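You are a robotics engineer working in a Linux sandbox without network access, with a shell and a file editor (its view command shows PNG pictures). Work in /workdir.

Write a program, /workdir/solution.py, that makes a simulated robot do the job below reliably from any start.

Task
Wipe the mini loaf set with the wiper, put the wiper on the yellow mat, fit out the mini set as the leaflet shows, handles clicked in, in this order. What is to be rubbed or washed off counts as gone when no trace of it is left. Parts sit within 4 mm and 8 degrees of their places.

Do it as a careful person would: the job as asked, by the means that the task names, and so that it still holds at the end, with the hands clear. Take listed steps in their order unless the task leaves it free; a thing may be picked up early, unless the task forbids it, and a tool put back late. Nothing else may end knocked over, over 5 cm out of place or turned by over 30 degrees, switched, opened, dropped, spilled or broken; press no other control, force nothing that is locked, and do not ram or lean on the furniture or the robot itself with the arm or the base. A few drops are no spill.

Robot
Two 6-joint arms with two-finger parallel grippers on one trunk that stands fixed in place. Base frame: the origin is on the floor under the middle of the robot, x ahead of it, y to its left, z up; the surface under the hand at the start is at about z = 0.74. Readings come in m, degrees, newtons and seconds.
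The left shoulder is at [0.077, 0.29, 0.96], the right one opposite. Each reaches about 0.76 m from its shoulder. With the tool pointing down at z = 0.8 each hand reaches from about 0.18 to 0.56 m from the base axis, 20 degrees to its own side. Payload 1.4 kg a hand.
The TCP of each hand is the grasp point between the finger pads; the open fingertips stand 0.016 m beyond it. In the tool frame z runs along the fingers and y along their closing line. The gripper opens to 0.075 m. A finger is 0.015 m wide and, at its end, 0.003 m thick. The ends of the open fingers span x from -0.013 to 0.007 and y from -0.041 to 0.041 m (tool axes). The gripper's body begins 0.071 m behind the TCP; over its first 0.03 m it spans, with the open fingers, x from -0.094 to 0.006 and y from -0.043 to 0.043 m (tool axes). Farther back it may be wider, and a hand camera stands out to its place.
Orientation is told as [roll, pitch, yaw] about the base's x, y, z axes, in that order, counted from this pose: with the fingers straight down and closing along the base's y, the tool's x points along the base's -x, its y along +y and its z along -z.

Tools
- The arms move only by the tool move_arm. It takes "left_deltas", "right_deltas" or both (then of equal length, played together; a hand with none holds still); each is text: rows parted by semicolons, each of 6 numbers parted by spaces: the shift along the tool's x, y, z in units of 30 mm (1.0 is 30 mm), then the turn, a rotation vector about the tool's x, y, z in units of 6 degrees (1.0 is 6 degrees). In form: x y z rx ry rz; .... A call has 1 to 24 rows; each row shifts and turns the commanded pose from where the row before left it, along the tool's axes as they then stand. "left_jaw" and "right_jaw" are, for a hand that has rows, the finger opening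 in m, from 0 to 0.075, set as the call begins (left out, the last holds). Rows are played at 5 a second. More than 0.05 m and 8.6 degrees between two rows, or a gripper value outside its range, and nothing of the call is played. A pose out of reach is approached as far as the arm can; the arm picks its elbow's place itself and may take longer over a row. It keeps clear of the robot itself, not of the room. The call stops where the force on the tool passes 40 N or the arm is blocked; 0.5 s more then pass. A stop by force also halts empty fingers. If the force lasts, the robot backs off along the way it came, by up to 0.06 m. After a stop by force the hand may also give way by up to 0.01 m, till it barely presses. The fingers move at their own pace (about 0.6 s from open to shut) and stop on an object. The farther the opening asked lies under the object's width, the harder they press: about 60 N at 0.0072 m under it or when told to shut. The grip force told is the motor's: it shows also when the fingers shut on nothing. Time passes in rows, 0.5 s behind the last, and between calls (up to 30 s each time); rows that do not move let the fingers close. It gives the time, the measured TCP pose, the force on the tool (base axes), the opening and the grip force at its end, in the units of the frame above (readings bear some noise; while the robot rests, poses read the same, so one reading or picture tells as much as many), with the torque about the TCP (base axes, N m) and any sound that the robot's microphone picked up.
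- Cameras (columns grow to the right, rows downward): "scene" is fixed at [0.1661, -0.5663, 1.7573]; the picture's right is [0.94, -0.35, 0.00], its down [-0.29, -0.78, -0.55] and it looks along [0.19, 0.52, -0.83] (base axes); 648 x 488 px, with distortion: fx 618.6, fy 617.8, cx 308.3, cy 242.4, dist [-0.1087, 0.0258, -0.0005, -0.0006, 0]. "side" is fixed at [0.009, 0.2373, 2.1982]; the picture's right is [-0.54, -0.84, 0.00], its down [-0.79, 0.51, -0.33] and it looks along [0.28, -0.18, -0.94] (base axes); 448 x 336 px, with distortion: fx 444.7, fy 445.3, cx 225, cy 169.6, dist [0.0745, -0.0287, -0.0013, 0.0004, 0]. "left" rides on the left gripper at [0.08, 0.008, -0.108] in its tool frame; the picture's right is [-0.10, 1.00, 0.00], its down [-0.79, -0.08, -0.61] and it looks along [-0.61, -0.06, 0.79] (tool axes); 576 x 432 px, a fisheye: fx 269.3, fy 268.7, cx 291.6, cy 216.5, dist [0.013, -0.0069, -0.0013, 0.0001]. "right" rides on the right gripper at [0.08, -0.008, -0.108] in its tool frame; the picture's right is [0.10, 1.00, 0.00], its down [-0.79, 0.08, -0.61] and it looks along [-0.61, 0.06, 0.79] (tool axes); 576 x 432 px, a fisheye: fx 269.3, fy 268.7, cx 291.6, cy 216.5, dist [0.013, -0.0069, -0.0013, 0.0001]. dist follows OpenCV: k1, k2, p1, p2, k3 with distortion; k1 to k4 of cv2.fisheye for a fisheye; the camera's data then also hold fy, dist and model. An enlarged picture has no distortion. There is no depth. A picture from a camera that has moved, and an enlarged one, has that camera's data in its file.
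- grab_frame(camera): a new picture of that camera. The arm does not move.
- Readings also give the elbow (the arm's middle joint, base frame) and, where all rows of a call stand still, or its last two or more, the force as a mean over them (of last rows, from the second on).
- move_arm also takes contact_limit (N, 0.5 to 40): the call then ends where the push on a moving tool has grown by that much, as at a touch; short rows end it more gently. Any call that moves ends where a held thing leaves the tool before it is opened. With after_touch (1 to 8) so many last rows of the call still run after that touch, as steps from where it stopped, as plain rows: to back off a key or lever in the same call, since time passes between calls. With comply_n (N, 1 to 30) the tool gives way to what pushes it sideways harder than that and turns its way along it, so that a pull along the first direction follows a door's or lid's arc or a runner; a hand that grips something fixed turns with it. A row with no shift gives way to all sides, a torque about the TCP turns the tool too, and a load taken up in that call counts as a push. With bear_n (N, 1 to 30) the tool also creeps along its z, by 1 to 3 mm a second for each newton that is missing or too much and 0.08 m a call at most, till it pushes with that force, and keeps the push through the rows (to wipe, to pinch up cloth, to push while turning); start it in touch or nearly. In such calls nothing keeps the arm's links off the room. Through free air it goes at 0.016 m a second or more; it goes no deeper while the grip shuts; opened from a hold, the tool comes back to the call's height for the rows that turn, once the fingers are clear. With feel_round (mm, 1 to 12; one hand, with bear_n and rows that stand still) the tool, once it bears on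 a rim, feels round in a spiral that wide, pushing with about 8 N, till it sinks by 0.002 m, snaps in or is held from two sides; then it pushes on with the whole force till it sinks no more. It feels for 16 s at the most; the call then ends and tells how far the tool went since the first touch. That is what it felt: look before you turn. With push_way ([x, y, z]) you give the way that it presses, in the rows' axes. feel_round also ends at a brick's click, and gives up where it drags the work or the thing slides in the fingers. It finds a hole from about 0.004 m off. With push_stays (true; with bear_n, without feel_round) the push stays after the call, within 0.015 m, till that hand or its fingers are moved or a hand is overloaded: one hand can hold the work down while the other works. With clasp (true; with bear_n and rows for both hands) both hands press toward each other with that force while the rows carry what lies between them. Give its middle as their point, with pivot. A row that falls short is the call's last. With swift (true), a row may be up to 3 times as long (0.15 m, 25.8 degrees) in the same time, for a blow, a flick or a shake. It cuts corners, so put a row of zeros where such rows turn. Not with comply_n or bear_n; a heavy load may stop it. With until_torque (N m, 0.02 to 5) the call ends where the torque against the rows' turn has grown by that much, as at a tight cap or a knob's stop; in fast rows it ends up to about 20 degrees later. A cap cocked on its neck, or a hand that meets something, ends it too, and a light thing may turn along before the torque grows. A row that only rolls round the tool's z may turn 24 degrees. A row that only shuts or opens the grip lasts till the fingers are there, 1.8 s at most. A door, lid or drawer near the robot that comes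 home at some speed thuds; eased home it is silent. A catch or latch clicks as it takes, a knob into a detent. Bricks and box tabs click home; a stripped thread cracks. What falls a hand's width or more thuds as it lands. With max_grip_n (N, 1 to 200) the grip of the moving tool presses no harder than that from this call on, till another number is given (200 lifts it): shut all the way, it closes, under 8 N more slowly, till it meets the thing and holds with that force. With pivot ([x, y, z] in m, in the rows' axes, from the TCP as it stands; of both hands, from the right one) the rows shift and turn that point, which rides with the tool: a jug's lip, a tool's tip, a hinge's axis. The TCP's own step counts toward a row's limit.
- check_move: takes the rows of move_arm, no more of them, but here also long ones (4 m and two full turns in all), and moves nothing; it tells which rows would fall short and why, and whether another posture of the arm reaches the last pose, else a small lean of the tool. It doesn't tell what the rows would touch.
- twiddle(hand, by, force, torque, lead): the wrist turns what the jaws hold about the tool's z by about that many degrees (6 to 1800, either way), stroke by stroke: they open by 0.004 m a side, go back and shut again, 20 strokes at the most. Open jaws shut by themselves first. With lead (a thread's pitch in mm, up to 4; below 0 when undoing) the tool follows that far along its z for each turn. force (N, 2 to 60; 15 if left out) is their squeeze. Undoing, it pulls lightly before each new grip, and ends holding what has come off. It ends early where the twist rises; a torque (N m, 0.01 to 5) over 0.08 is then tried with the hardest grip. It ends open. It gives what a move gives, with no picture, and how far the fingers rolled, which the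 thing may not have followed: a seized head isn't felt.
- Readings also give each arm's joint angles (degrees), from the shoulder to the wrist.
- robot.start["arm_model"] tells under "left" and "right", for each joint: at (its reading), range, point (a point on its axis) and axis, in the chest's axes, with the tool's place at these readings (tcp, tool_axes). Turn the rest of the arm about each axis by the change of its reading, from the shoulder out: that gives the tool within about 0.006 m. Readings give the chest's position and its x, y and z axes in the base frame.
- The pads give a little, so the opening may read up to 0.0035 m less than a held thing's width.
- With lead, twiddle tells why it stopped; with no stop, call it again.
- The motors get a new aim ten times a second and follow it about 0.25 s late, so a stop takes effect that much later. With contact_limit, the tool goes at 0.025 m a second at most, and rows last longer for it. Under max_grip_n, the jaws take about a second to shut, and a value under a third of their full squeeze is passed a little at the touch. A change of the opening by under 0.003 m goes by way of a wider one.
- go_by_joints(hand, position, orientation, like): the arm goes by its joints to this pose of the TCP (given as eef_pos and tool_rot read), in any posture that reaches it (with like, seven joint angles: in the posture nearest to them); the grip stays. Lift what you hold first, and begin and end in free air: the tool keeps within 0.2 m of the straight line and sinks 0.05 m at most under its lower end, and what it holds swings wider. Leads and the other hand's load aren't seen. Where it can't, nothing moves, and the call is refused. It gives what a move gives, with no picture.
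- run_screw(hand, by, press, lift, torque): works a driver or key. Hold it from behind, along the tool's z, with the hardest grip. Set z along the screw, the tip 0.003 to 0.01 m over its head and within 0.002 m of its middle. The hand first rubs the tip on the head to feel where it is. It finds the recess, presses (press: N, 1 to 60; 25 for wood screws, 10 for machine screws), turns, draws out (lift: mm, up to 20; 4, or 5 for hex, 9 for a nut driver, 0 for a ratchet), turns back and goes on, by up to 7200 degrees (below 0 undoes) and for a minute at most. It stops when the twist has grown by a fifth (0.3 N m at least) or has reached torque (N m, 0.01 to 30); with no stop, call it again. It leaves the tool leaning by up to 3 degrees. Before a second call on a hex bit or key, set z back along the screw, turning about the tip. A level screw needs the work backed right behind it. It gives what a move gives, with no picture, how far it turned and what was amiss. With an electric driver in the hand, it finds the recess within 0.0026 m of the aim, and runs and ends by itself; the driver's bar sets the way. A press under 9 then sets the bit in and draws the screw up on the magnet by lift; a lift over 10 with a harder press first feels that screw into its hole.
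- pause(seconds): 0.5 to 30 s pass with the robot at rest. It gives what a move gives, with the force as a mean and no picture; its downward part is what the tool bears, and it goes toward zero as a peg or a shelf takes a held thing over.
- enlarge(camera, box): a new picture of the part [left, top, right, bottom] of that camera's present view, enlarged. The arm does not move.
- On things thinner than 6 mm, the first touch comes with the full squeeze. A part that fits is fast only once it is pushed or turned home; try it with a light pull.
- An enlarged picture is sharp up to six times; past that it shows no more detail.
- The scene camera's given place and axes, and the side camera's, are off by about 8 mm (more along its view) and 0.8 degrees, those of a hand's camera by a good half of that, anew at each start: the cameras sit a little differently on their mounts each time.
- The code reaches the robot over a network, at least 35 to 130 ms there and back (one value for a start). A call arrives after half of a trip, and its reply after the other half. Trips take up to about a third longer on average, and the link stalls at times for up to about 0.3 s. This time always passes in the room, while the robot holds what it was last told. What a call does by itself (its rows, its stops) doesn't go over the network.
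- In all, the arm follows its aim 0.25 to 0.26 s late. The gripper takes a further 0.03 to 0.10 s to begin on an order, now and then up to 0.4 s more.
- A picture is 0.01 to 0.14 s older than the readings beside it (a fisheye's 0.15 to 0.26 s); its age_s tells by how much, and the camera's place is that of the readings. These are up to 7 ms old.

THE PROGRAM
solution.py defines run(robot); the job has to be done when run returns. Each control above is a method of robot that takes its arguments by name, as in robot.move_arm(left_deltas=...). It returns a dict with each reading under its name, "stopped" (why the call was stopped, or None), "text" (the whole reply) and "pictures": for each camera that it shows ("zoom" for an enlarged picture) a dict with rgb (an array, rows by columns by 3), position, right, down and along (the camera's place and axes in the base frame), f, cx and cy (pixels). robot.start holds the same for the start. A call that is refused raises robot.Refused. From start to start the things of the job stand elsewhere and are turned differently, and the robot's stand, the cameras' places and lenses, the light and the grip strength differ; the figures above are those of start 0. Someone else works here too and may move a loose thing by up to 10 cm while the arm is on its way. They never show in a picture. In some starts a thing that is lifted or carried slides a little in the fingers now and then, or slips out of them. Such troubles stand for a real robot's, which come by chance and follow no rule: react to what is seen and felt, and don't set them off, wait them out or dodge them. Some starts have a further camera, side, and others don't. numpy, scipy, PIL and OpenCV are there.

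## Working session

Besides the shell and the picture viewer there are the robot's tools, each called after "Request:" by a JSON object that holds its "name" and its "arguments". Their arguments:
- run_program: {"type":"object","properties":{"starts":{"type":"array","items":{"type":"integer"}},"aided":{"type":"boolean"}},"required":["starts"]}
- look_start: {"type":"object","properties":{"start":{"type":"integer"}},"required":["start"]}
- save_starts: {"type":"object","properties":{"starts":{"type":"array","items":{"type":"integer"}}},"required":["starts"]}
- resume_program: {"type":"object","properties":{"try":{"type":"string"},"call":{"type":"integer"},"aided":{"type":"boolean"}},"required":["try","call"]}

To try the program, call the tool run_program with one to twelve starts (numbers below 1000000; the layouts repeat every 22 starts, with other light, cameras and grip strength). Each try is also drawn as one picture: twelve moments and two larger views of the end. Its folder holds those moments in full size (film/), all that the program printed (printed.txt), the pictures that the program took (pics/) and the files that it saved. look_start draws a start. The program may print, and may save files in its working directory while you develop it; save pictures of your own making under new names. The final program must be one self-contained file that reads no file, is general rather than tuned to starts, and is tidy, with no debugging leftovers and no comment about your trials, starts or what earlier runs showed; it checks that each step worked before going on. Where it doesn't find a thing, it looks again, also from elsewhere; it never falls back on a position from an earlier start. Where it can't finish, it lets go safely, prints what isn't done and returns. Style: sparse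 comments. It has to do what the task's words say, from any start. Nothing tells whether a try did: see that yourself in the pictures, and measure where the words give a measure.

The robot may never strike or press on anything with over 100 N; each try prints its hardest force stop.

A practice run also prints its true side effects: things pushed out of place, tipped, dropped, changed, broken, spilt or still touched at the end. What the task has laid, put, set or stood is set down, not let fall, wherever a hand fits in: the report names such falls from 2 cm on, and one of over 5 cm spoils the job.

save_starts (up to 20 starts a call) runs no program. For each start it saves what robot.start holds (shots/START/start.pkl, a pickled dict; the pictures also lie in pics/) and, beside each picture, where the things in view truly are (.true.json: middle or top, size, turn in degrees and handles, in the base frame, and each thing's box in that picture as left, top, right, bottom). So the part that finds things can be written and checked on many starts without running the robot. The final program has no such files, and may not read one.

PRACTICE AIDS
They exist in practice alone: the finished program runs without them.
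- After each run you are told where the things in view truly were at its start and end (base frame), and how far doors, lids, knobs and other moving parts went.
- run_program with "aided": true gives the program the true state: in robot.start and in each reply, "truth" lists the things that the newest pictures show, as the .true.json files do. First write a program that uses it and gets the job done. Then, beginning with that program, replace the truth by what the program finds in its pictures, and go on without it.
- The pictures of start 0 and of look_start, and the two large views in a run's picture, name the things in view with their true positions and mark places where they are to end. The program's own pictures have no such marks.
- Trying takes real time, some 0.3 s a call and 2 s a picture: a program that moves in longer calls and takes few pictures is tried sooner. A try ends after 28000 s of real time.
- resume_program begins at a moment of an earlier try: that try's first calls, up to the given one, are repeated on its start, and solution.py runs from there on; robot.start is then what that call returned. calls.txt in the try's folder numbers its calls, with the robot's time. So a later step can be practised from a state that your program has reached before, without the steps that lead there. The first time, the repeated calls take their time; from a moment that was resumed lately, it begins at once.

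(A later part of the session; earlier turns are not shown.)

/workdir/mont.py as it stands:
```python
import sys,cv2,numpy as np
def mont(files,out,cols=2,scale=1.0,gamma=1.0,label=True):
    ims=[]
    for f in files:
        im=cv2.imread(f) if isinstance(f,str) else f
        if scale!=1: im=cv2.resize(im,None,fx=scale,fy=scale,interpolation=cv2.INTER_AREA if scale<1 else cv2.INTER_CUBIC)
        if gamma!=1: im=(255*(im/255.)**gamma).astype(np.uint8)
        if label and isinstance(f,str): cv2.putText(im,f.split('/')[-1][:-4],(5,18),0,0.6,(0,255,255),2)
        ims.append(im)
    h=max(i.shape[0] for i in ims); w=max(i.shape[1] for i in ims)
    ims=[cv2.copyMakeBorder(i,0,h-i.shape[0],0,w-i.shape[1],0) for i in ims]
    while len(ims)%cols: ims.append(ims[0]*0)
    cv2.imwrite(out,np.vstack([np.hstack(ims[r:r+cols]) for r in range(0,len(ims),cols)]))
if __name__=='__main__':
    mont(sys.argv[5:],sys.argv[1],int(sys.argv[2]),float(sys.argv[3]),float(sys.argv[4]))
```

Request:
{"name": "run_program", "arguments": {"starts": [80,81,82,83,84,85,86,87,88,89,90,91]}}

```text
start 80: the program ran to its end; ended at 966 s after 623 calls; force stops 0; side effects: none; picture: runs/034_start80/film.png
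truly, at the start (base frame, m): wiper middle [0.384, -0.216, 0.751]; mini loaf set middle [0.54, 0.06, 0.772], turned -90.0 degrees; yellow mat top [0.385, -0.218, 0.744], turned -90.0 degrees; pierced false floor middle [0.358, 0.15, 0.752], turned -84.0 degrees; tin divider middle [0.522, -0.174, 0.764], turned -90.0 degrees; mini sliding lid middle [0.337, 0.291, 0.755], turned 178.0 degrees; pierced false floor middle [0.342, 0.066, 0.752], turned -84.0 degrees; tin divider middle [0.56, -0.174, 0.764], turned -90.0 degrees; mini sliding lid middle [0.456, 0.334, 0.755], turned 171.0 degrees; pierced false floor middle [0.354, -0.024, 0.752], turned -102.0 degrees; tin divider middle [0.598, -0.174, 0.764], turned -90.0 degrees; mini sliding lid middle [0.573, 0.346, 0.755], turned 176.0 degrees; carrying handle middle [0.56, -0.244, 0.778], turned -90.0 degrees; carrying handle middle [0.56, -0.286, 0.778], turned -90.0 degrees; red spacer middle [0.325, -0.565, 0.752], turned 180.0 degrees; five-hole plate middle [0.385, -0.435, 0.748], turned -65.0 degrees
truly, at the end (base frame, m): wiper middle [0.378, -0.194, 0.759]; mini loaf set middle [0.54, 0.059, 0.772], turned -89.0 degrees; yellow mat top [0.385, -0.218, 0.744], turned -90.0 degrees; pierced false floor middle [0.542, -0.039, 0.76], turned -90.0 degrees; tin divider middle [0.54, 0.156, 0.775], turned -89.0 degrees; mini sliding lid middle [0.538, 0.157, 0.805], turned -89.0 degrees; pierced false floor middle [0.542, 0.058, 0.76], turned -89.0 degrees; tin divider middle [0.541, 0.059, 0.775], turned -89.0 degrees; mini sliding lid middle [0.539, 0.059, 0.805], turned -89.0 degrees; pierced false floor middle [0.54, 0.156, 0.76], turned -89.0 degrees; tin divider middle [0.541, -0.038, 0.775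], turned -90.0 degrees; mini sliding lid middle [0.54, -0.039, 0.805], turned -89.0 degrees; carrying handle middle [0.542, -0.093, 0.798], turned -90.0 degrees; carrying handle middle [0.538, 0.211, 0.798], turned -89.0 degrees; red spacer middle [0.325, -0.565, 0.752], turned 180.0 degrees; short silver post middle [0.37, -0.625, 0.771], turned 180.0 degrees

start 81: the program ran to its end; ended at 919 s after 612 calls; force stops 0; side effects: none; picture: runs/034_start81/film.png
truly, at the start (base frame, m): wiper middle [0.384, -0.216, 0.751]; mini loaf set middle [0.54, 0.06, 0.772], turned -90.0 degrees; yellow mat top [0.385, -0.218, 0.744], turned -90.0 degrees; pierced false floor middle [0.358, 0.147, 0.752], turned -83.0 degrees; tin divider middle [0.522, -0.174, 0.764], turned -90.0 degrees; mini sliding lid middle [0.324, 0.317, 0.755], turned 159.0 degrees; pierced false floor middle [0.353, 0.046, 0.752], turned -93.0 degrees; tin divider middle [0.56, -0.174, 0.764], turned -90.0 degrees; mini sliding lid middle [0.453, 0.357, 0.755], turned 180.0 degrees; pierced false floor middle [0.345, -0.036, 0.752], turned -91.0 degrees; tin divider middle [0.598, -0.174, 0.764], turned -90.0 degrees; mini sliding lid middle [0.579, 0.329, 0.755], turned -178.0 degrees; carrying handle middle [0.56, -0.244, 0.778], turned -90.0 degrees; carrying handle middle [0.56, -0.286, 0.778], turned -90.0 degrees; red spacer middle [0.325, -0.565, 0.752], turned 180.0 degrees; five-hole plate middle [0.385, -0.435, 0.748], turned -65.0 degrees
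truly, at the end (base frame, m): wiper middle [0.381, -0.221, 0.757]; mini loaf set middle [0.54, 0.058, 0.772], turned -90.0 degrees; yellow mat top [0.385, -0.218, 0.744], turned -90.0 degrees; pierced false floor middle [0.54, -0.039, 0.76], turned -90.0 degrees; tin divider middle [0.54, 0.156, 0.775], turned -90.0 degrees; mini sliding lid middle [0.538, 0.156, 0.805], turned -90.0 degrees; pierced false floor middle [0.541, 0.057, 0.76], turned -89.0 degrees; tin divider middle [0.539, 0.06, 0.775], turned -89.0 degrees; mini sliding lid middle [0.539, 0.058, 0.805], turned -90.0 degrees; pierced false floor middle [0.539, 0.155, 0.76], turned -90.0 degrees; tin divider middle [0.541, -0.038, 0.775], turned -90.0 degrees; mini sliding lid middle [0.54, -0.039, 0.805], turned -90.0 degrees; carrying handle middle [0.541, -0.094, 0.798], turned -90.0 degrees; carrying handle middle [0.539, 0.21, 0.798], turned -90.0 degrees; red spacer middle [0.325, -0.565, 0.752], turned 180.0 degrees; short silver post middle [0.37, -0.625, 0.771], turned 180.0 degrees

start 82: the program ran to its end; ended at 892 s after 582 calls; force stops 0; side effects: none; picture: runs/034_start82/film.png
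truly, at the start (base frame, m): wiper middle [0.384, -0.266, 0.751]; mini loaf set middle [0.54, 0.01, 0.772], turned -90.0 degrees; yellow mat top [0.385, -0.268, 0.744], turned -90.0 degrees; pierced false floor middle [0.343, 0.129, 0.752], turned -80.0 degrees; tin divider middle [0.522, -0.224, 0.764], turned -90.0 degrees; mini sliding lid middle [0.327, 0.301, 0.755], turned -180.0 degrees; pierced false floor middle [0.355, 0.01, 0.752], turned -89.0 degrees; tin divider middle [0.56, -0.224, 0.764], turned -90.0 degrees; mini sliding lid middle [0.447, 0.289, 0.755], turned -170.0 degrees; pierced false floor middle [0.345, -0.103, 0.752], turned -85.0 degrees; tin divider middle [0.598, -0.224, 0.764], turned -90.0 degrees; mini sliding lid middle [0.653, 0.297, 0.755], turned 79.0 degrees; carrying handle middle [0.56, -0.294, 0.778], turned -90.0 degrees; carrying handle middle [0.56, -0.336, 0.778], turned -90.0 degrees; five-hole plate middle [0.385, -0.485, 0.748], turned -65.0 degrees; red spacer middle [0.325, -0.615, 0.752], turned 180.0 degrees
truly, at the end (base frame, m): wiper middle [0.375, -0.244, 0.758]; mini loaf set middle [0.541, 0.009, 0.772], turned -90.0 degrees; yellow mat top [0.385, -0.268, 0.744], turned -90.0 degrees; pierced false floor middle [0.541, 0.106, 0.76], turned -90.0 degrees; tin divider middle [0.54, 0.108, 0.775], turned -90.0 degrees; mini sliding lid middle [0.54, 0.009, 0.805], turned -90.0 degrees; pierced false floor middle [0.542, 0.009, 0.76], turned -89.0 degrees; tin divider middle [0.541, 0.01, 0.775], turned -89.0 degrees; mini sliding lid middle [0.54, 0.107, 0.805], turned -90.0 degrees; pierced false floor middle [0.542, -0.09, 0.76], turned -90.0 degrees; tin divider middle [0.541, -0.089, 0.775],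 turned -90.0 degrees; mini sliding lid middle [0.54, -0.09, 0.805], turned -90.0 degrees; carrying handle middle [0.541, -0.143, 0.798], turned -90.0 degrees; carrying handle middle [0.541, 0.161, 0.798], turned -90.0 degrees; red spacer middle [0.325, -0.615, 0.752], turned 180.0 degrees; five-hole plate middle [0.385, -0.485, 0.748], turned -65.0 degrees

start 83: the program ran to its end; ended at 904 s after 585 calls; force stops 0; side effects: none; picture: runs/034_start83/film.png
truly, at the start (base frame, m): wiper middle [0.384, -0.266, 0.751]; mini loaf set middle [0.54, 0.01, 0.772], turned -90.0 degrees; yellow mat top [0.385, -0.268, 0.744], turned -90.0 degrees; pierced false floor middle [0.344, 0.094, 0.752], turned -78.0 degrees; tin divider middle [0.522, -0.224, 0.764], turned -90.0 degrees; mini sliding lid middle [0.33, 0.267, 0.755], turned -8.0 degrees; pierced false floor middle [0.358, 0.01, 0.752], turned -91.0 degrees; tin divider middle [0.56, -0.224, 0.764], turned -90.0 degrees; mini sliding lid middle [0.448, 0.298, 0.755], turned 179.0 degrees; pierced false floor middle [0.351, -0.123, 0.754], turned -56.0 degrees; tin divider middle [0.598, -0.224, 0.764], turned -90.0 degrees; mini sliding lid middle [0.558, 0.276, 0.755], turned -176.0 degrees; carrying handle middle [0.56, -0.294, 0.778], turned -90.0 degrees; carrying handle middle [0.56, -0.336, 0.778], turned -90.0 degrees; red spacer middle [0.325, -0.615, 0.752], turned 180.0 degrees; five-hole plate middle [0.385, -0.485, 0.748], turned -65.0 degrees
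truly, at the end (base frame, m): wiper middle [0.37, -0.246, 0.762]; mini loaf set middle [0.541, 0.011, 0.772], turned -90.0 degrees; yellow mat top [0.385, -0.268, 0.744], turned -90.0 degrees; pierced false floor middle [0.544, 0.009, 0.76], turned -90.0 degrees; tin divider middle [0.544, 0.108, 0.775], turned -90.0 degrees; mini sliding lid middle [0.541, 0.108, 0.805], turned -90.0 degrees; pierced false floor middle [0.544, 0.108, 0.76], turned -90.0 degrees; tin divider middle [0.543, 0.012, 0.775], turned -90.0 degrees; mini sliding lid middle [0.541, 0.011, 0.805], turned -90.0 degrees; pierced false floor middle [0.543, -0.087, 0.76], turned -90.0 degrees; tin divider middle [0.542, -0.088, 0.775], turned -90.0 degrees; mini sliding lid middle [0.54, -0.087, 0.805], turned -90.0 degrees; carrying handle middle [0.541, -0.141, 0.798], turned -90.0 degrees; carrying handle middle [0.541, 0.163, 0.798], turned -90.0 degrees; red spacer middle [0.325, -0.615, 0.752], turned 180.0 degrees; five-hole plate middle [0.385, -0.485, 0.748], turned -65.0 degrees

start 84: the program ran to its end; ended at 945 s after 587 calls; force stops 0; side effects: none; picture: runs/034_start84/film.png
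truly, at the start (base frame, m): wiper middle [0.384, -0.266, 0.751]; mini loaf set middle [0.54, 0.01, 0.772], turned -90.0 degrees; yellow mat top [0.385, -0.268, 0.744], turned -90.0 degrees; pierced false floor middle [0.361, 0.114, 0.752], turned -84.0 degrees; tin divider middle [0.522, -0.224, 0.764], turned -90.0 degrees; mini sliding lid middle [0.327, 0.258, 0.755], turned 175.0 degrees; pierced false floor middle [0.349, 0.023, 0.752], turned -95.0 degrees; tin divider middle [0.56, -0.224, 0.764], turned -90.0 degrees; mini sliding lid middle [0.465, 0.285, 0.755], turned 179.0 degrees; pierced false floor middle [0.344, -0.08, 0.752], turned -97.0 degrees; tin divider middle [0.598, -0.224, 0.764], turned -90.0 degrees; mini sliding lid middle [0.59, 0.284, 0.755], turned -175.0 degrees; carrying handle middle [0.56, -0.294, 0.778], turned -90.0 degrees; carrying handle middle [0.56, -0.336, 0.778], turned -90.0 degrees; five-hole plate middle [0.385, -0.485, 0.748], turned -65.0 degrees
truly, at the end (base frame, m): wiper middle [0.361, -0.265, 0.76]; mini loaf set middle [0.542, 0.01, 0.772], turned -90.0 degrees; yellow mat top [0.385, -0.268, 0.744], turned -90.0 degrees; pierced false floor middle [0.541, 0.109, 0.76], turned -90.0 degrees; tin divider middle [0.54, 0.108, 0.775], turned -90.0 degrees; mini sliding lid middle [0.541, 0.108, 0.805], turned -90.0 degrees; pierced false floor middle [0.543, 0.011, 0.76], turned -90.0 degrees; mini sliding lid middle [0.541, 0.01, 0.805], turned -90.0 degrees; pierced false floor middle [0.542, -0.089, 0.76], turned -90.0 degrees; tin divider middle [0.541, -0.089, 0.775], turned -90.0 degrees; mini sliding lid middle [0.541, -0.088, 0.805], turned -90.0 degrees; carrying handle middle [0.541, -0.142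, 0.798], turned -90.0 degrees; carrying handle middle [0.542, 0.162, 0.798], turned -90.0 degrees; red spacer middle [0.325, -0.615, 0.752], turned 180.0 degrees; five-hole plate middle [0.385, -0.485, 0.748], turned -65.0 degrees; short silver post middle [0.37, -0.675, 0.771], turned 180.0 degrees

start 85: the program ran to its end; ended at 902 s after 591 calls; force stops 0; side effects: none; picture: runs/034_start85/film.png
truly, at the start (base frame, m): wiper middle [0.384, -0.216, 0.751]; mini loaf set middle [0.54, 0.06, 0.772], turned -90.0 degrees; yellow mat top [0.385, -0.218, 0.744], turned -90.0 degrees; pierced false floor middle [0.352, 0.168, 0.752], turned -79.0 degrees; tin divider middle [0.522, -0.174, 0.764], turned -90.0 degrees; mini sliding lid middle [0.335, 0.314, 0.755], turned -169.0 degrees; pierced false floor middle [0.352, 0.077, 0.752], turned 88.0 degrees; tin divider middle [0.56, -0.174, 0.764], turned -90.0 degrees; mini sliding lid middle [0.47, 0.348, 0.755], turned -177.0 degrees; pierced false floor middle [0.354, -0.024, 0.752], turned -102.0 degrees; tin divider middle [0.598, -0.174, 0.764], turned -90.0 degrees; mini sliding lid middle [0.66, 0.38, 0.755], turned 88.0 degrees; carrying handle middle [0.56, -0.244, 0.778], turned -90.0 degrees; carrying handle middle [0.56, -0.286, 0.778], turned -90.0 degrees; red spacer middle [0.325, -0.565, 0.752], turned 180.0 degrees; five-hole plate middle [0.385, -0.435, 0.748], turned -65.0 degrees
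truly, at the end (base frame, m): wiper middle [0.395, -0.213, 0.758]; mini loaf set middle [0.541, 0.06, 0.772], turned -90.0 degrees; yellow mat top [0.385, -0.218, 0.744], turned -90.0 degrees; pierced false floor middle [0.543, -0.037, 0.76], turned -90.0 degrees; tin divider middle [0.54, 0.158, 0.775], turned -90.0 degrees; mini sliding lid middle [0.54, 0.06, 0.805], turned -90.0 degrees; pierced false floor middle [0.541, 0.061, 0.76], turned 91.0 degrees; tin divider middle [0.542, 0.06, 0.775], turned -89.0 degrees; mini sliding lid middle [0.54, 0.157, 0.805], turned -90.0 degrees; pierced false floor middle [0.541, 0.157, 0.76], turned -90.0 degrees; tin divider middle [0.544, -0.038, 0.775], turned -90.0 degrees; mini sliding lid middle [0.54, -0.038, 0.805], turned -90.0 degrees; carrying handle middle [0.542, -0.092, 0.798], turned -90.0 degrees; carrying handle middle [0.54, 0.212, 0.798], turned -90.0 degrees; red spacer middle [0.325, -0.565, 0.752], turned 180.0 degrees; short silver post middle [0.37, -0.625, 0.771], turned 180.0 degrees

start 86: the program ran to its end; ended at 913 s after 591 calls; force stops 0; side effects: none; picture: runs/034_start86/film.png
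truly, at the start (base frame, m): wiper middle [0.384, -0.316, 0.751]; mini loaf set middle [0.54, -0.04, 0.772], turned -90.0 degrees; yellow mat top [0.385, -0.318, 0.744], turned -90.0 degrees; pierced false floor middle [0.339, 0.084, 0.752], turned -87.0 degrees; tin divider middle [0.522, -0.274, 0.764], turned -90.0 degrees; mini sliding lid middle [0.327, 0.221, 0.755], turned -175.0 degrees; pierced false floor middle [0.354, -0.025, 0.752], turned -88.0 degrees; tin divider middle [0.56, -0.274, 0.764], turned -90.0 degrees; mini sliding lid middle [0.487, 0.222, 0.755], turned -175.0 degrees; pierced false floor middle [0.396, -0.158, 0.754], turned 18.0 degrees; tin divider middle [0.598, -0.274, 0.764], turned -90.0 degrees; mini sliding lid middle [0.657, 0.273, 0.755], turned 70.0 degrees; carrying handle middle [0.56, -0.344, 0.778], turned -90.0 degrees; carrying handle middle [0.56, -0.386, 0.778], turned -90.0 degrees; five-hole plate middle [0.385, -0.535, 0.748], turned -65.0 degrees; red spacer middle [0.325, -0.665, 0.752], turned 180.0 degrees
truly, at the end (base frame, m): wiper middle [0.379, -0.284, 0.757]; mini loaf set middle [0.542, -0.04, 0.772], turned -90.0 degrees; yellow mat top [0.385, -0.318, 0.744], turned -90.0 degrees; pierced false floor middle [0.541, -0.138, 0.76], turned -90.0 degrees; tin divider middle [0.54, 0.058, 0.775], turned -90.0 degrees; mini sliding lid middle [0.541, 0.059, 0.805], turned -90.0 degrees; pierced false floor middle [0.541, 0.059, 0.76], turned -90.0 degrees; tin divider middle [0.541, -0.039, 0.775], turned -90.0 degrees; mini sliding lid middle [0.541, -0.039, 0.805], turned -90.0 degrees; pierced false floor middle [0.542, -0.039, 0.76], turned 90.0 degrees; tin divider middle [0.541, -0.137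, 0.775], turned -90.0 degrees; mini sliding lid middle [0.541, -0.137, 0.805], turned -90.0 degrees; carrying handle middle [0.541, -0.192, 0.798], turned -90.0 degrees; carrying handle middle [0.542, 0.112, 0.798], turned -90.0 degrees; red spacer middle [0.325, -0.665, 0.752], turned 180.0 degrees; five-hole plate middle [0.385, -0.535, 0.748], turned -65.0 degrees

start 87: the program ran to its end; ended at 903 s after 590 calls; force stops 0; side effects: none; picture: runs/034_start87/film.png
truly, at the start (base frame, m): wiper middle [0.384, -0.216, 0.751]; mini loaf set middle [0.54, 0.06, 0.772], turned -90.0 degrees; yellow mat top [0.385, -0.218, 0.744], turned -90.0 degrees; pierced false floor middle [0.341, 0.146, 0.752], turned -87.0 degrees; tin divider middle [0.522, -0.174, 0.764], turned -90.0 degrees; mini sliding lid middle [0.325, 0.342, 0.755], turned 22.0 degrees; pierced false floor middle [0.361, 0.066, 0.752], turned -94.0 degrees; tin divider middle [0.56, -0.174, 0.764], turned -90.0 degrees; mini sliding lid middle [0.455, 0.325, 0.755], turned -178.0 degrees; pierced false floor middle [0.354, -0.069, 0.754], turned -67.0 degrees; tin divider middle [0.598, -0.174, 0.764], turned -90.0 degrees; mini sliding lid middle [0.58, 0.338, 0.755], turned 176.0 degrees; carrying handle middle [0.56, -0.244, 0.778], turned -90.0 degrees; carrying handle middle [0.56, -0.286, 0.778], turned -90.0 degrees; red spacer middle [0.325, -0.565, 0.752], turned 180.0 degrees; five-hole plate middle [0.385, -0.435, 0.748], turned -65.0 degrees
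truly, at the end (base frame, m): wiper middle [0.386, -0.206, 0.755]; mini loaf set middle [0.541, 0.058, 0.772], turned -90.0 degrees; yellow mat top [0.385, -0.218, 0.744], turned -90.0 degrees; pierced false floor middle [0.543, 0.155, 0.76], turned -90.0 degrees; tin divider middle [0.542, 0.157, 0.775], turned -90.0 degrees; mini sliding lid middle [0.54, 0.155, 0.805], turned -90.0 degrees; pierced false floor middle [0.543, 0.058, 0.76], turned -90.0 degrees; tin divider middle [0.542, 0.058, 0.775], turned -90.0 degrees; mini sliding lid middle [0.54, 0.057, 0.805], turned -90.0 degrees; pierced false floor middle [0.54, -0.039, 0.76], turned -90.0 degrees; tin divider middle [0.539, -0.041, 0.775], turned -90.0 degrees; mini sliding lid middle [0.541, -0.039, 0.805], turned -90.0 degrees; carrying handle middle [0.541, -0.094, 0.798], turned -90.0 degrees; carrying handle middle [0.541, 0.21, 0.798], turned -90.0 degrees; red spacer middle [0.325, -0.565, 0.752], turned 180.0 degrees; short silver post middle [0.37, -0.625, 0.771], turned 180.0 degrees

start 88: the program ran to its end; ended at 921 s after 597 calls; force stops 0; side effects: none; picture: runs/034_start88/film.png
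truly, at the start (base frame, m): wiper middle [0.384, -0.266, 0.751]; mini loaf set middle [0.54, 0.01, 0.772], turned -90.0 degrees; yellow mat top [0.385, -0.268, 0.744], turned -90.0 degrees; pierced false floor middle [0.332, 0.114, 0.752], turned -90.0 degrees; tin divider middle [0.522, -0.224, 0.764], turned -90.0 degrees; mini sliding lid middle [0.335, 0.29, 0.755], turned -164.0 degrees; pierced false floor middle [0.342, 0.006, 0.752], turned -101.0 degrees; tin divider middle [0.56, -0.224, 0.764], turned -90.0 degrees; mini sliding lid middle [0.471, 0.281, 0.755], turned 170.0 degrees; pierced false floor middle [0.356, -0.094, 0.752], turned -86.0 degrees; tin divider middle [0.598, -0.224, 0.764], turned -90.0 degrees; mini sliding lid middle [0.647, 0.319, 0.755], turned -114.0 degrees; carrying handle middle [0.56, -0.294, 0.778], turned -90.0 degrees; carrying handle middle [0.56, -0.336, 0.778], turned -90.0 degrees; five-hole plate middle [0.385, -0.485, 0.748], turned -65.0 degrees; red spacer middle [0.325, -0.615, 0.752], turned 180.0 degrees
truly, at the end (base frame, m): wiper middle [0.379, -0.258, 0.757]; mini loaf set middle [0.542, 0.01, 0.772], turned -90.0 degrees; yellow mat top [0.385, -0.268, 0.744], turned -90.0 degrees; pierced false floor middle [0.541, -0.087, 0.76], turned -90.0 degrees; mini sliding lid middle [0.541, 0.011, 0.805], turned -90.0 degrees; pierced false floor middle [0.544, 0.01, 0.76], turned -90.0 degrees; tin divider middle [0.543, 0.011, 0.775], turned -90.0 degrees; mini sliding lid middle [0.541, 0.109, 0.805], turned -90.0 degrees; pierced false floor middle [0.543, 0.107, 0.76], turned -90.0 degrees; tin divider middle [0.541, -0.088, 0.775], turned -91.0 degrees; mini sliding lid middle [0.54, -0.087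, 0.805], turned -90.0 degrees; carrying handle middle [0.541, -0.142, 0.798], turned -90.0 degrees; carrying handle middle [0.542, 0.162, 0.798], turned -90.0 degrees; red spacer middle [0.325, -0.615, 0.752], turned 180.0 degrees; five-hole plate middle [0.385, -0.485, 0.748], turned -65.0 degrees; short silver post middle [0.37, -0.675, 0.771], turned 180.0 degrees

start 89: the program ran to its end; ended at 1133 s after 676 calls; force stops 1, the hardest at 40 N; side effects: none; picture: runs/034_start89/film.png
truly, at the start (base frame, m): wiper middle [0.384, -0.216, 0.751]; mini loaf set middle [0.54, 0.06, 0.772], turned -90.0 degrees; yellow mat top [0.385, -0.218, 0.744], turned -90.0 degrees; pierced false floor middle [0.354, 0.171, 0.752], turned -86.0 degrees; tin divider middle [0.522, -0.174, 0.764], turned -90.0 degrees; mini sliding lid middle [0.324, 0.307, 0.755], turned -176.0 degrees; pierced false floor middle [0.361, 0.059, 0.752], turned -96.0 degrees; tin divider middle [0.56, -0.174, 0.764], turned -90.0 degrees; mini sliding lid middle [0.452, 0.339, 0.755], turned 179.0 degrees; pierced false floor middle [0.339, -0.039, 0.752], turned -89.0 degrees; tin divider middle [0.598, -0.174, 0.764], turned -90.0 degrees; mini sliding lid middle [0.658, 0.372, 0.755], turned 179.0 degrees; carrying handle middle [0.56, -0.244, 0.778], turned -90.0 degrees; carrying handle middle [0.56, -0.286, 0.778], turned -90.0 degrees; red spacer middle [0.325, -0.565, 0.752], turned 180.0 degrees; five-hole plate middle [0.385, -0.435, 0.748], turned -65.0 degrees
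truly, at the end (base frame, m): wiper middle [0.39, -0.2, 0.759]; mini loaf set middle [0.541, 0.058, 0.772], turned -90.0 degrees; yellow mat top [0.385, -0.218, 0.744], turned -90.0 degrees; pierced false floor middle [0.541, 0.157, 0.76], turned -90.0 degrees; tin divider middle [0.541, 0.156, 0.775], turned -90.0 degrees; mini sliding lid middle [0.54, 0.058, 0.805], turned -90.0 degrees; pierced false floor middle [0.54, 0.059, 0.76], turned -90.0 degrees; tin divider middle [0.539, 0.059, 0.775], turned -90.0 degrees; mini sliding lid middle [0.541, 0.156, 0.805], turned -90.0 degrees; pierced false floor middle [0.54, -0.039, 0.76], turned -90.0 degrees; tin divider middle [0.54, -0.039, 0.775], turned -90.0 degrees; mini sliding lid middle [0.54, -0.039, 0.805], turned -90.0 degrees; carrying handle middle [0.541, -0.094, 0.798], turned -90.0 degrees; carrying handle middle [0.542, 0.21, 0.798], turned -90.0 degrees; red spacer middle [0.325, -0.565, 0.752], turned 180.0 degrees; short silver post middle [0.37, -0.625, 0.771], turned 180.0 degrees

start 90: the program ran to its end; ended at 888 s after 588 calls; force stops 0; side effects: none; picture: runs/034_start90/film.png
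truly, at the start (base frame, m): wiper middle [0.384, -0.216, 0.751]; mini loaf set middle [0.54, 0.06, 0.772], turned -90.0 degrees; yellow mat top [0.385, -0.218, 0.744], turned -90.0 degrees; pierced false floor middle [0.344, 0.152, 0.752], turned -89.0 degrees; tin divider middle [0.522, -0.174, 0.764], turned -90.0 degrees; mini sliding lid middle [0.338, 0.292, 0.755], turned -177.0 degrees; pierced false floor middle [0.36, 0.054, 0.752], turned -99.0 degrees; tin divider middle [0.56, -0.174, 0.764], turned -90.0 degrees; mini sliding lid middle [0.456, 0.331, 0.755], turned -175.0 degrees; pierced false floor middle [0.35, -0.044, 0.752], turned 86.0 degrees; tin divider middle [0.598, -0.174, 0.764], turned -90.0 degrees; mini sliding lid middle [0.709, 0.344, 0.755], turned 80.0 degrees; carrying handle middle [0.56, -0.244, 0.778], turned -90.0 degrees; carrying handle middle [0.56, -0.286, 0.778], turned -90.0 degrees; red spacer middle [0.325, -0.565, 0.752], turned -180.0 degrees; five-hole plate middle [0.385, -0.435, 0.748], turned -65.0 degrees
truly, at the end (base frame, m): wiper middle [0.377, -0.223, 0.756]; mini loaf set middle [0.541, 0.058, 0.772], turned -90.0 degrees; yellow mat top [0.385, -0.218, 0.744], turned -90.0 degrees; pierced false floor middle [0.543, -0.039, 0.76], turned -90.0 degrees; tin divider middle [0.54, 0.156, 0.775], turned -89.0 degrees; mini sliding lid middle [0.54, 0.058, 0.805], turned -90.0 degrees; pierced false floor middle [0.541, 0.057, 0.76], turned -90.0 degrees; tin divider middle [0.54, 0.059, 0.775], turned -90.0 degrees; mini sliding lid middle [0.54, 0.156, 0.805], turned -90.0 degrees; pierced false floor middle [0.54, 0.155, 0.76], turned 91.0 degrees; tin divider middle [0.543, -0.04, 0.775], turned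 -90.0 degrees; mini sliding lid middle [0.54, -0.04, 0.805], turned -90.0 degrees; carrying handle middle [0.541, -0.094, 0.798], turned -90.0 degrees; carrying handle middle [0.54, 0.21, 0.798], turned -90.0 degrees; red spacer middle [0.325, -0.565, 0.752], turned -180.0 degrees; short silver post middle [0.37, -0.625, 0.771], turned -180.0 degrees

start 91: the program ran to its end; ended at 951 s after 611 calls; force stops 0; side effects: none; picture: runs/034_start91/film.png
truly, at the start (base frame, m): wiper middle [0.384, -0.216, 0.751]; mini loaf set middle [0.54, 0.06, 0.772], turned -90.0 degrees; yellow mat top [0.385, -0.218, 0.744], turned -90.0 degrees; pierced false floor middle [0.352, 0.152, 0.752], turned -85.0 degrees; tin divider middle [0.522, -0.174, 0.764], turned -90.0 degrees; mini sliding lid middle [0.328, 0.311, 0.755], turned -15.0 degrees; pierced false floor middle [0.354, 0.051, 0.752], turned -88.0 degrees; tin divider middle [0.56, -0.174, 0.764], turned -90.0 degrees; mini sliding lid middle [0.458, 0.345, 0.755], turned -174.0 degrees; pierced false floor middle [0.354, -0.04, 0.752], turned -83.0 degrees; tin divider middle [0.598, -0.174, 0.764], turned -90.0 degrees; mini sliding lid middle [0.571, 0.331, 0.755], turned 177.0 degrees; carrying handle middle [0.56, -0.244, 0.778], turned -90.0 degrees; carrying handle middle [0.56, -0.286, 0.778], turned -90.0 degrees; red spacer middle [0.325, -0.565, 0.752], turned 180.0 degrees; five-hole plate middle [0.385, -0.435, 0.748], turned -65.0 degrees
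truly, at the end (base frame, m): wiper middle [0.372, -0.214, 0.753]; mini loaf set middle [0.54, 0.058, 0.772], turned -90.0 degrees; yellow mat top [0.385, -0.218, 0.744], turned -90.0 degrees; pierced false floor middle [0.54, 0.157, 0.76], turned -90.0 degrees; tin divider middle [0.54, 0.158, 0.775], turned -90.0 degrees; mini sliding lid middle [0.539, 0.156, 0.805], turned -90.0 degrees; pierced false floor middle [0.541, 0.059, 0.76], turned -89.0 degrees; tin divider middle [0.54, 0.06, 0.775], turned -89.0 degrees; mini sliding lid middle [0.539, 0.058, 0.805], turned -90.0 degrees; pierced false floor middle [0.541, -0.041, 0.76], turned -90.0 degrees; tin divider middle [0.54, -0.04, 0.775], turned -90.0 degrees; mini sliding lid middle [0.54, -0.039, 0.805], turned -90.0 degrees; carrying handle middle [0.542, -0.094, 0.798], turned -90.0 degrees; carrying handle middle [0.539, 0.21, 0.798], turned -90.0 degrees; red spacer middle [0.325, -0.565, 0.752], turned 180.0 degrees; short silver post middle [0.37, -0.625, 0.771], turned 180.0 degrees
```

```bash
cd /workdir; for s in 80 81 82 83 84 85 86 87 88 89 90 91; do echo "$s: printed $(wc -c < runs/034_start$s/printed.txt) snaps $(grep -c snap runs/034_start$s/calls.txt) thud $(grep -c thud runs/034_start$s/calls.txt) pics $(ls runs/034_start$s/pics | grep -c png)"; done; head -5 runs/034_start89/calls.txt | cut -c1-200; grep -nE "stop|force|block" runs/034_start89/calls.txt | cut -c1-300 | head; ls runs/034_start89 runs/034_start89/film; ls runs/034_start89/pics | head; F=""; for s in 80 81 82 83 84 85 86 87 88 89 90 91; do F="$F runs/034_start$s/film/$(ls runs/034_start$s/film | tail -1)"; done; ./py mont.py tmp/m34.png 4 0.7 1.0 $F
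```

```text
80: printed 0 snaps 0 thud 0 pics 154
81: printed 0 snaps 0 thud 0 pics 147
82: printed 0 snaps 0 thud 0 pics 142
83: printed 0 snaps 0 thud 0 pics 143
84: printed 0 snaps 0 thud 0 pics 141
85: printed 0 snaps 0 thud 0 pics 144
86: printed 0 snaps 0 thud 0 pics 148
87: printed 0 snaps 0 thud 0 pics 142
88: printed 0 snaps 0 thud 0 pics 145
89: printed 0 snaps 0 thud 0 pics 157
90: printed 0 snaps 0 thud 0 pics 144
91: printed 0 snaps 0 thud 0 pics 152
1 0.8 s go_by_joints
2 4.8 s move_arm
3 5.7 s go_by_joints
4 8.8 s move_arm
5 9.9 s pause
runs/034_start89:
calls.txt
film
film.png
pics
printed.txt
solution.py

runs/034_start89/film:
00_0s.png
01_47s.png
02_95s.png
03_171s.png
04_272s.png
05_381s.png
06_511s.png
07_602s.png
08_700s.png
09_839s.png
10_997s.png
11_1133s.png
000_left.json
000_left.png
000_right.json
000_right.png
000_scene.json
000_scene.png
000_side.json
000_side.png
007_scene.json
007_scene.png
```

View /workdir/runs/034_start89/film.png

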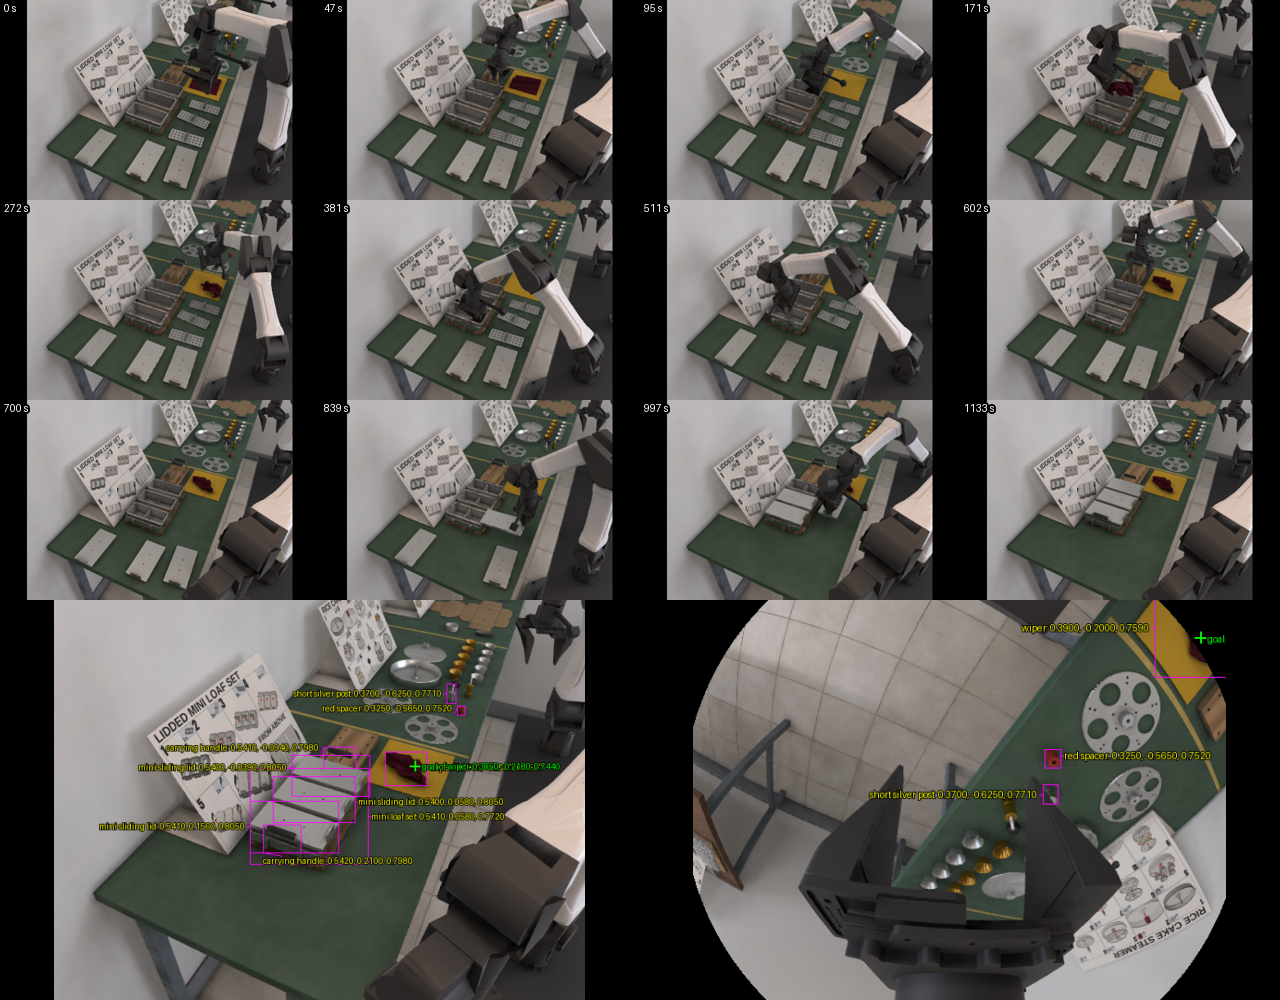

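```bash
cd /workdir && for s in 80 81 82 83 84 85 86 87 88 89 90 91; do echo "$s: $(grep go_by runs/034_start$s/calls.txt | tr '\n' ';')"; done; ls runs/034_start89/pics/*.png | xargs -n1 basename | tr '\n' ' ' | sed 's/.png//g'; echo; awk 'NR>1 && $2-p>6 {print $0, $2-p} {p=$2}' runs/034_start89/calls.txt | tr '\n' ';'
```

```text
80: 1 0.8 s go_by_joints;3 5.3 s go_by_joints;
81: 1 0.8 s go_by_joints;3 5.5 s go_by_joints;
82: 1 0.8 s go_by_joints;3 5.5 s go_by_joints;
83: 1 0.8 s go_by_joints;3 5.4 s go_by_joints;
84: 1 0.8 s go_by_joints;3 6.0 s go_by_joints;
85: 1 0.8 s go_by_joints;3 5.3 s go_by_joints;
86: 1 0.8 s go_by_joints;3 5.6 s go_by_joints;
87: 1 0.8 s go_by_joints;3 5.2 s go_by_joints;
88: 1 0.8 s go_by_joints;3 5.6 s go_by_joints;
89: 1 0.8 s go_by_joints;3 5.7 s go_by_joints;119 271.6 s go_by_joints;
90: 1 0.8 s go_by_joints;3 5.5 s go_by_joints;
91: 1 0.8 s go_by_joints;3 5.5 s go_by_joints;
000_left 000_right 000_scene 000_side 007_scene 008_zoom 009_zoom 010_zoom 011_zoom 013_zoom 014_zoom 015_zoom 019_left 023_left 029_right 033_right 038_scene 042_right 084_scene 089_left 092_left 154_scene 155_scene 158_left 159_zoom 162_left 163_zoom 166_left 167_zoom 171_left 172_zoom 176_right 177_zoom 181_scene 185_left 243_scene 244_scene 247_left 248_zoom 251_left 252_zoom 255_scene 259_left 260_zoom 268_left 269_zoom 279_left 280_zoom 284_scene 288_left 289_zoom 297_left 298_zoom 309_left 310_zoom 313_scene 317_right 318_zoom 327_right 328_zoom 339_right 340_zoom 343_scene 347_right 348_zoom 356_right 357_zoom 362_zoom 373_right 374_zoom 380_left 381_zoom 389_left 390_zoom 396_zoom 406_left 407_zoom 410_scene 414_right 415_zoom 423_right 424_zoom 428_zoom 441_left 442_zoom 445_scene 449_right 450_zoom 458_right 459_zoom 464_zoom 474_right 475_zoom 480_scene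 483_left 484_zoom 492_left 493_zoom 500_left 501_zoom 505_left 506_zoom 515_left 516_zoom 523_left 524_zoom 531_left 532_zoom 536_scene 539_left 540_zoom 548_left 549_zoom 556_left 557_zoom 561_left 562_zoom 572_left 573_zoom 579_left 580_zoom 587_left 588_zoom 592_scene 595_left 596_zoom 605_left 606_zoom 613_left 614_zoom 619_right 620_zoom 630_right 631_zoom 638_right 639_zoom 646_right 647_zoom 651_scene 654_right 655_zoom 664_right 665_zoom 669_zoom 679_right 680_zoom 684_scene 687_right 688_zoom 698_right 699_zoom 703_zoom 714_right 715_zoom 718_right 722_left 725_scene 
27 54.5 s move_arm 7.3;74 162.3 s move_arm 6.3;76 170.9 s move_arm 6.1;146 318.5 s move_arm 6.2;302 618.0 s move_arm 6.3;
```

View /workdir/tmp/m34.png

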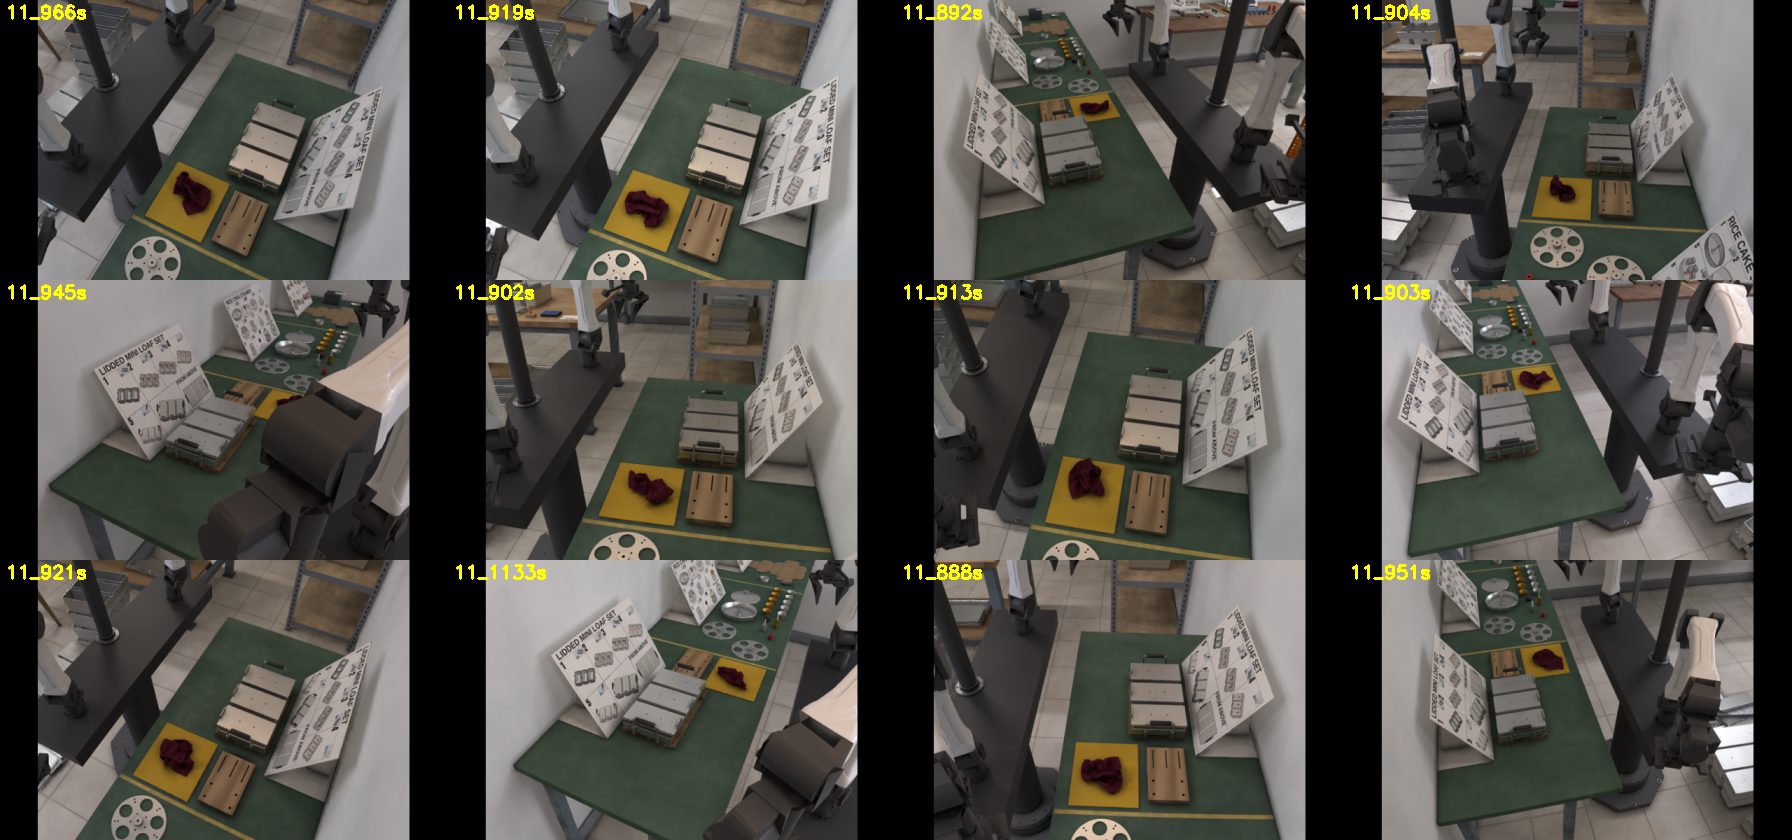

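```bash
cd /workdir && sed -n 60,150p runs/034_start89/calls.txt | tr '\n' ';'; P=runs/034_start89/pics; ./py mont.py tmp/a.png 4 0.75 0.8 $P/084_scene.png $P/089_left.png $P/092_left.png $P/154_scene.png $P/159_zoom.png $P/163_zoom.png $P/167_zoom.png $P/172_zoom.png $P/177_zoom.png $P/248_zoom.png $P/252_zoom.png $P/185_left.png
```

```text
60 134.0 s move_arm;61 135.9 s move_arm;62 139.6 s move_arm;63 140.8 s pause;64 140.9 s grab_frame;65 146.4 s move_arm;66 149.1 s move_arm;67 150.2 s pause;68 150.4 s grab_frame;69 151.7 s move_arm;70 152.9 s pause;71 153.0 s grab_frame;72 154.7 s move_arm;73 156.0 s move_arm;74 162.3 s move_arm;75 164.8 s move_arm;76 170.9 s move_arm;77 172.0 s move_arm;78 174.3 s move_arm;79 179.8 s move_arm;80 181.5 s move_arm;81 187.0 s move_arm;82 192.5 s move_arm;83 198.0 s move_arm;84 199.8 s move_arm;85 201.0 s move_arm;86 201.8 s move_arm;87 202.7 s move_arm;88 203.6 s move_arm;89 204.4 s move_arm;90 205.3 s move_arm;91 206.1 s move_arm;92 207.1 s move_arm;93 207.9 s move_arm;94 208.9 s move_arm;95 211.6 s move_arm;96 213.9 s move_arm;97 219.3 s move_arm;98 224.8 s move_arm;99 230.3 s move_arm;100 233.0 s move_arm;101 238.5 s move_arm;102 243.9 s move_arm;103 249.4 s move_arm;104 251.9 s move_arm;105 252.9 s move_arm;106 254.0 s move_arm;107 255.0 s move_arm;108 255.8 s move_arm;109 256.7 s move_arm;110 257.6 s move_arm;111 258.4 s move_arm;112 259.3 s move_arm;113 260.5 s move_arm;114 261.4 s move_arm;115 264.9 s move_arm;116 266.9 s move_arm;117 268.7 s move_arm;118 270.8 s move_arm;119 271.6 s go_by_joints;120 277.1 s move_arm;121 279.4 s move_arm;122 280.5 s pause;123 280.7 s grab_frame;124 281.3 s grab_frame;125 285.7 s move_arm;126 286.9 s pause;127 287.0 s grab_frame;128 287.5 s enlarge;129 290.2 s move_arm;130 291.4 s pause;131 291.6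 s grab_frame;132 292.1 s enlarge;133 294.3 s move_arm;134 295.5 s pause;135 295.6 s grab_frame;136 296.2 s enlarge;137 298.0 s move_arm;138 299.2 s pause;139 299.4 s grab_frame;140 300.0 s enlarge;141 305.4 s move_arm;142 310.3 s move_arm;143 311.5 s pause;144 311.6 s grab_frame;145 312.3 s enlarge;146 318.5 s move_arm;147 319.7 s pause;148 319.9 s grab_frame;149 325.5 s move_arm;150 327.5 s move_arm;
```

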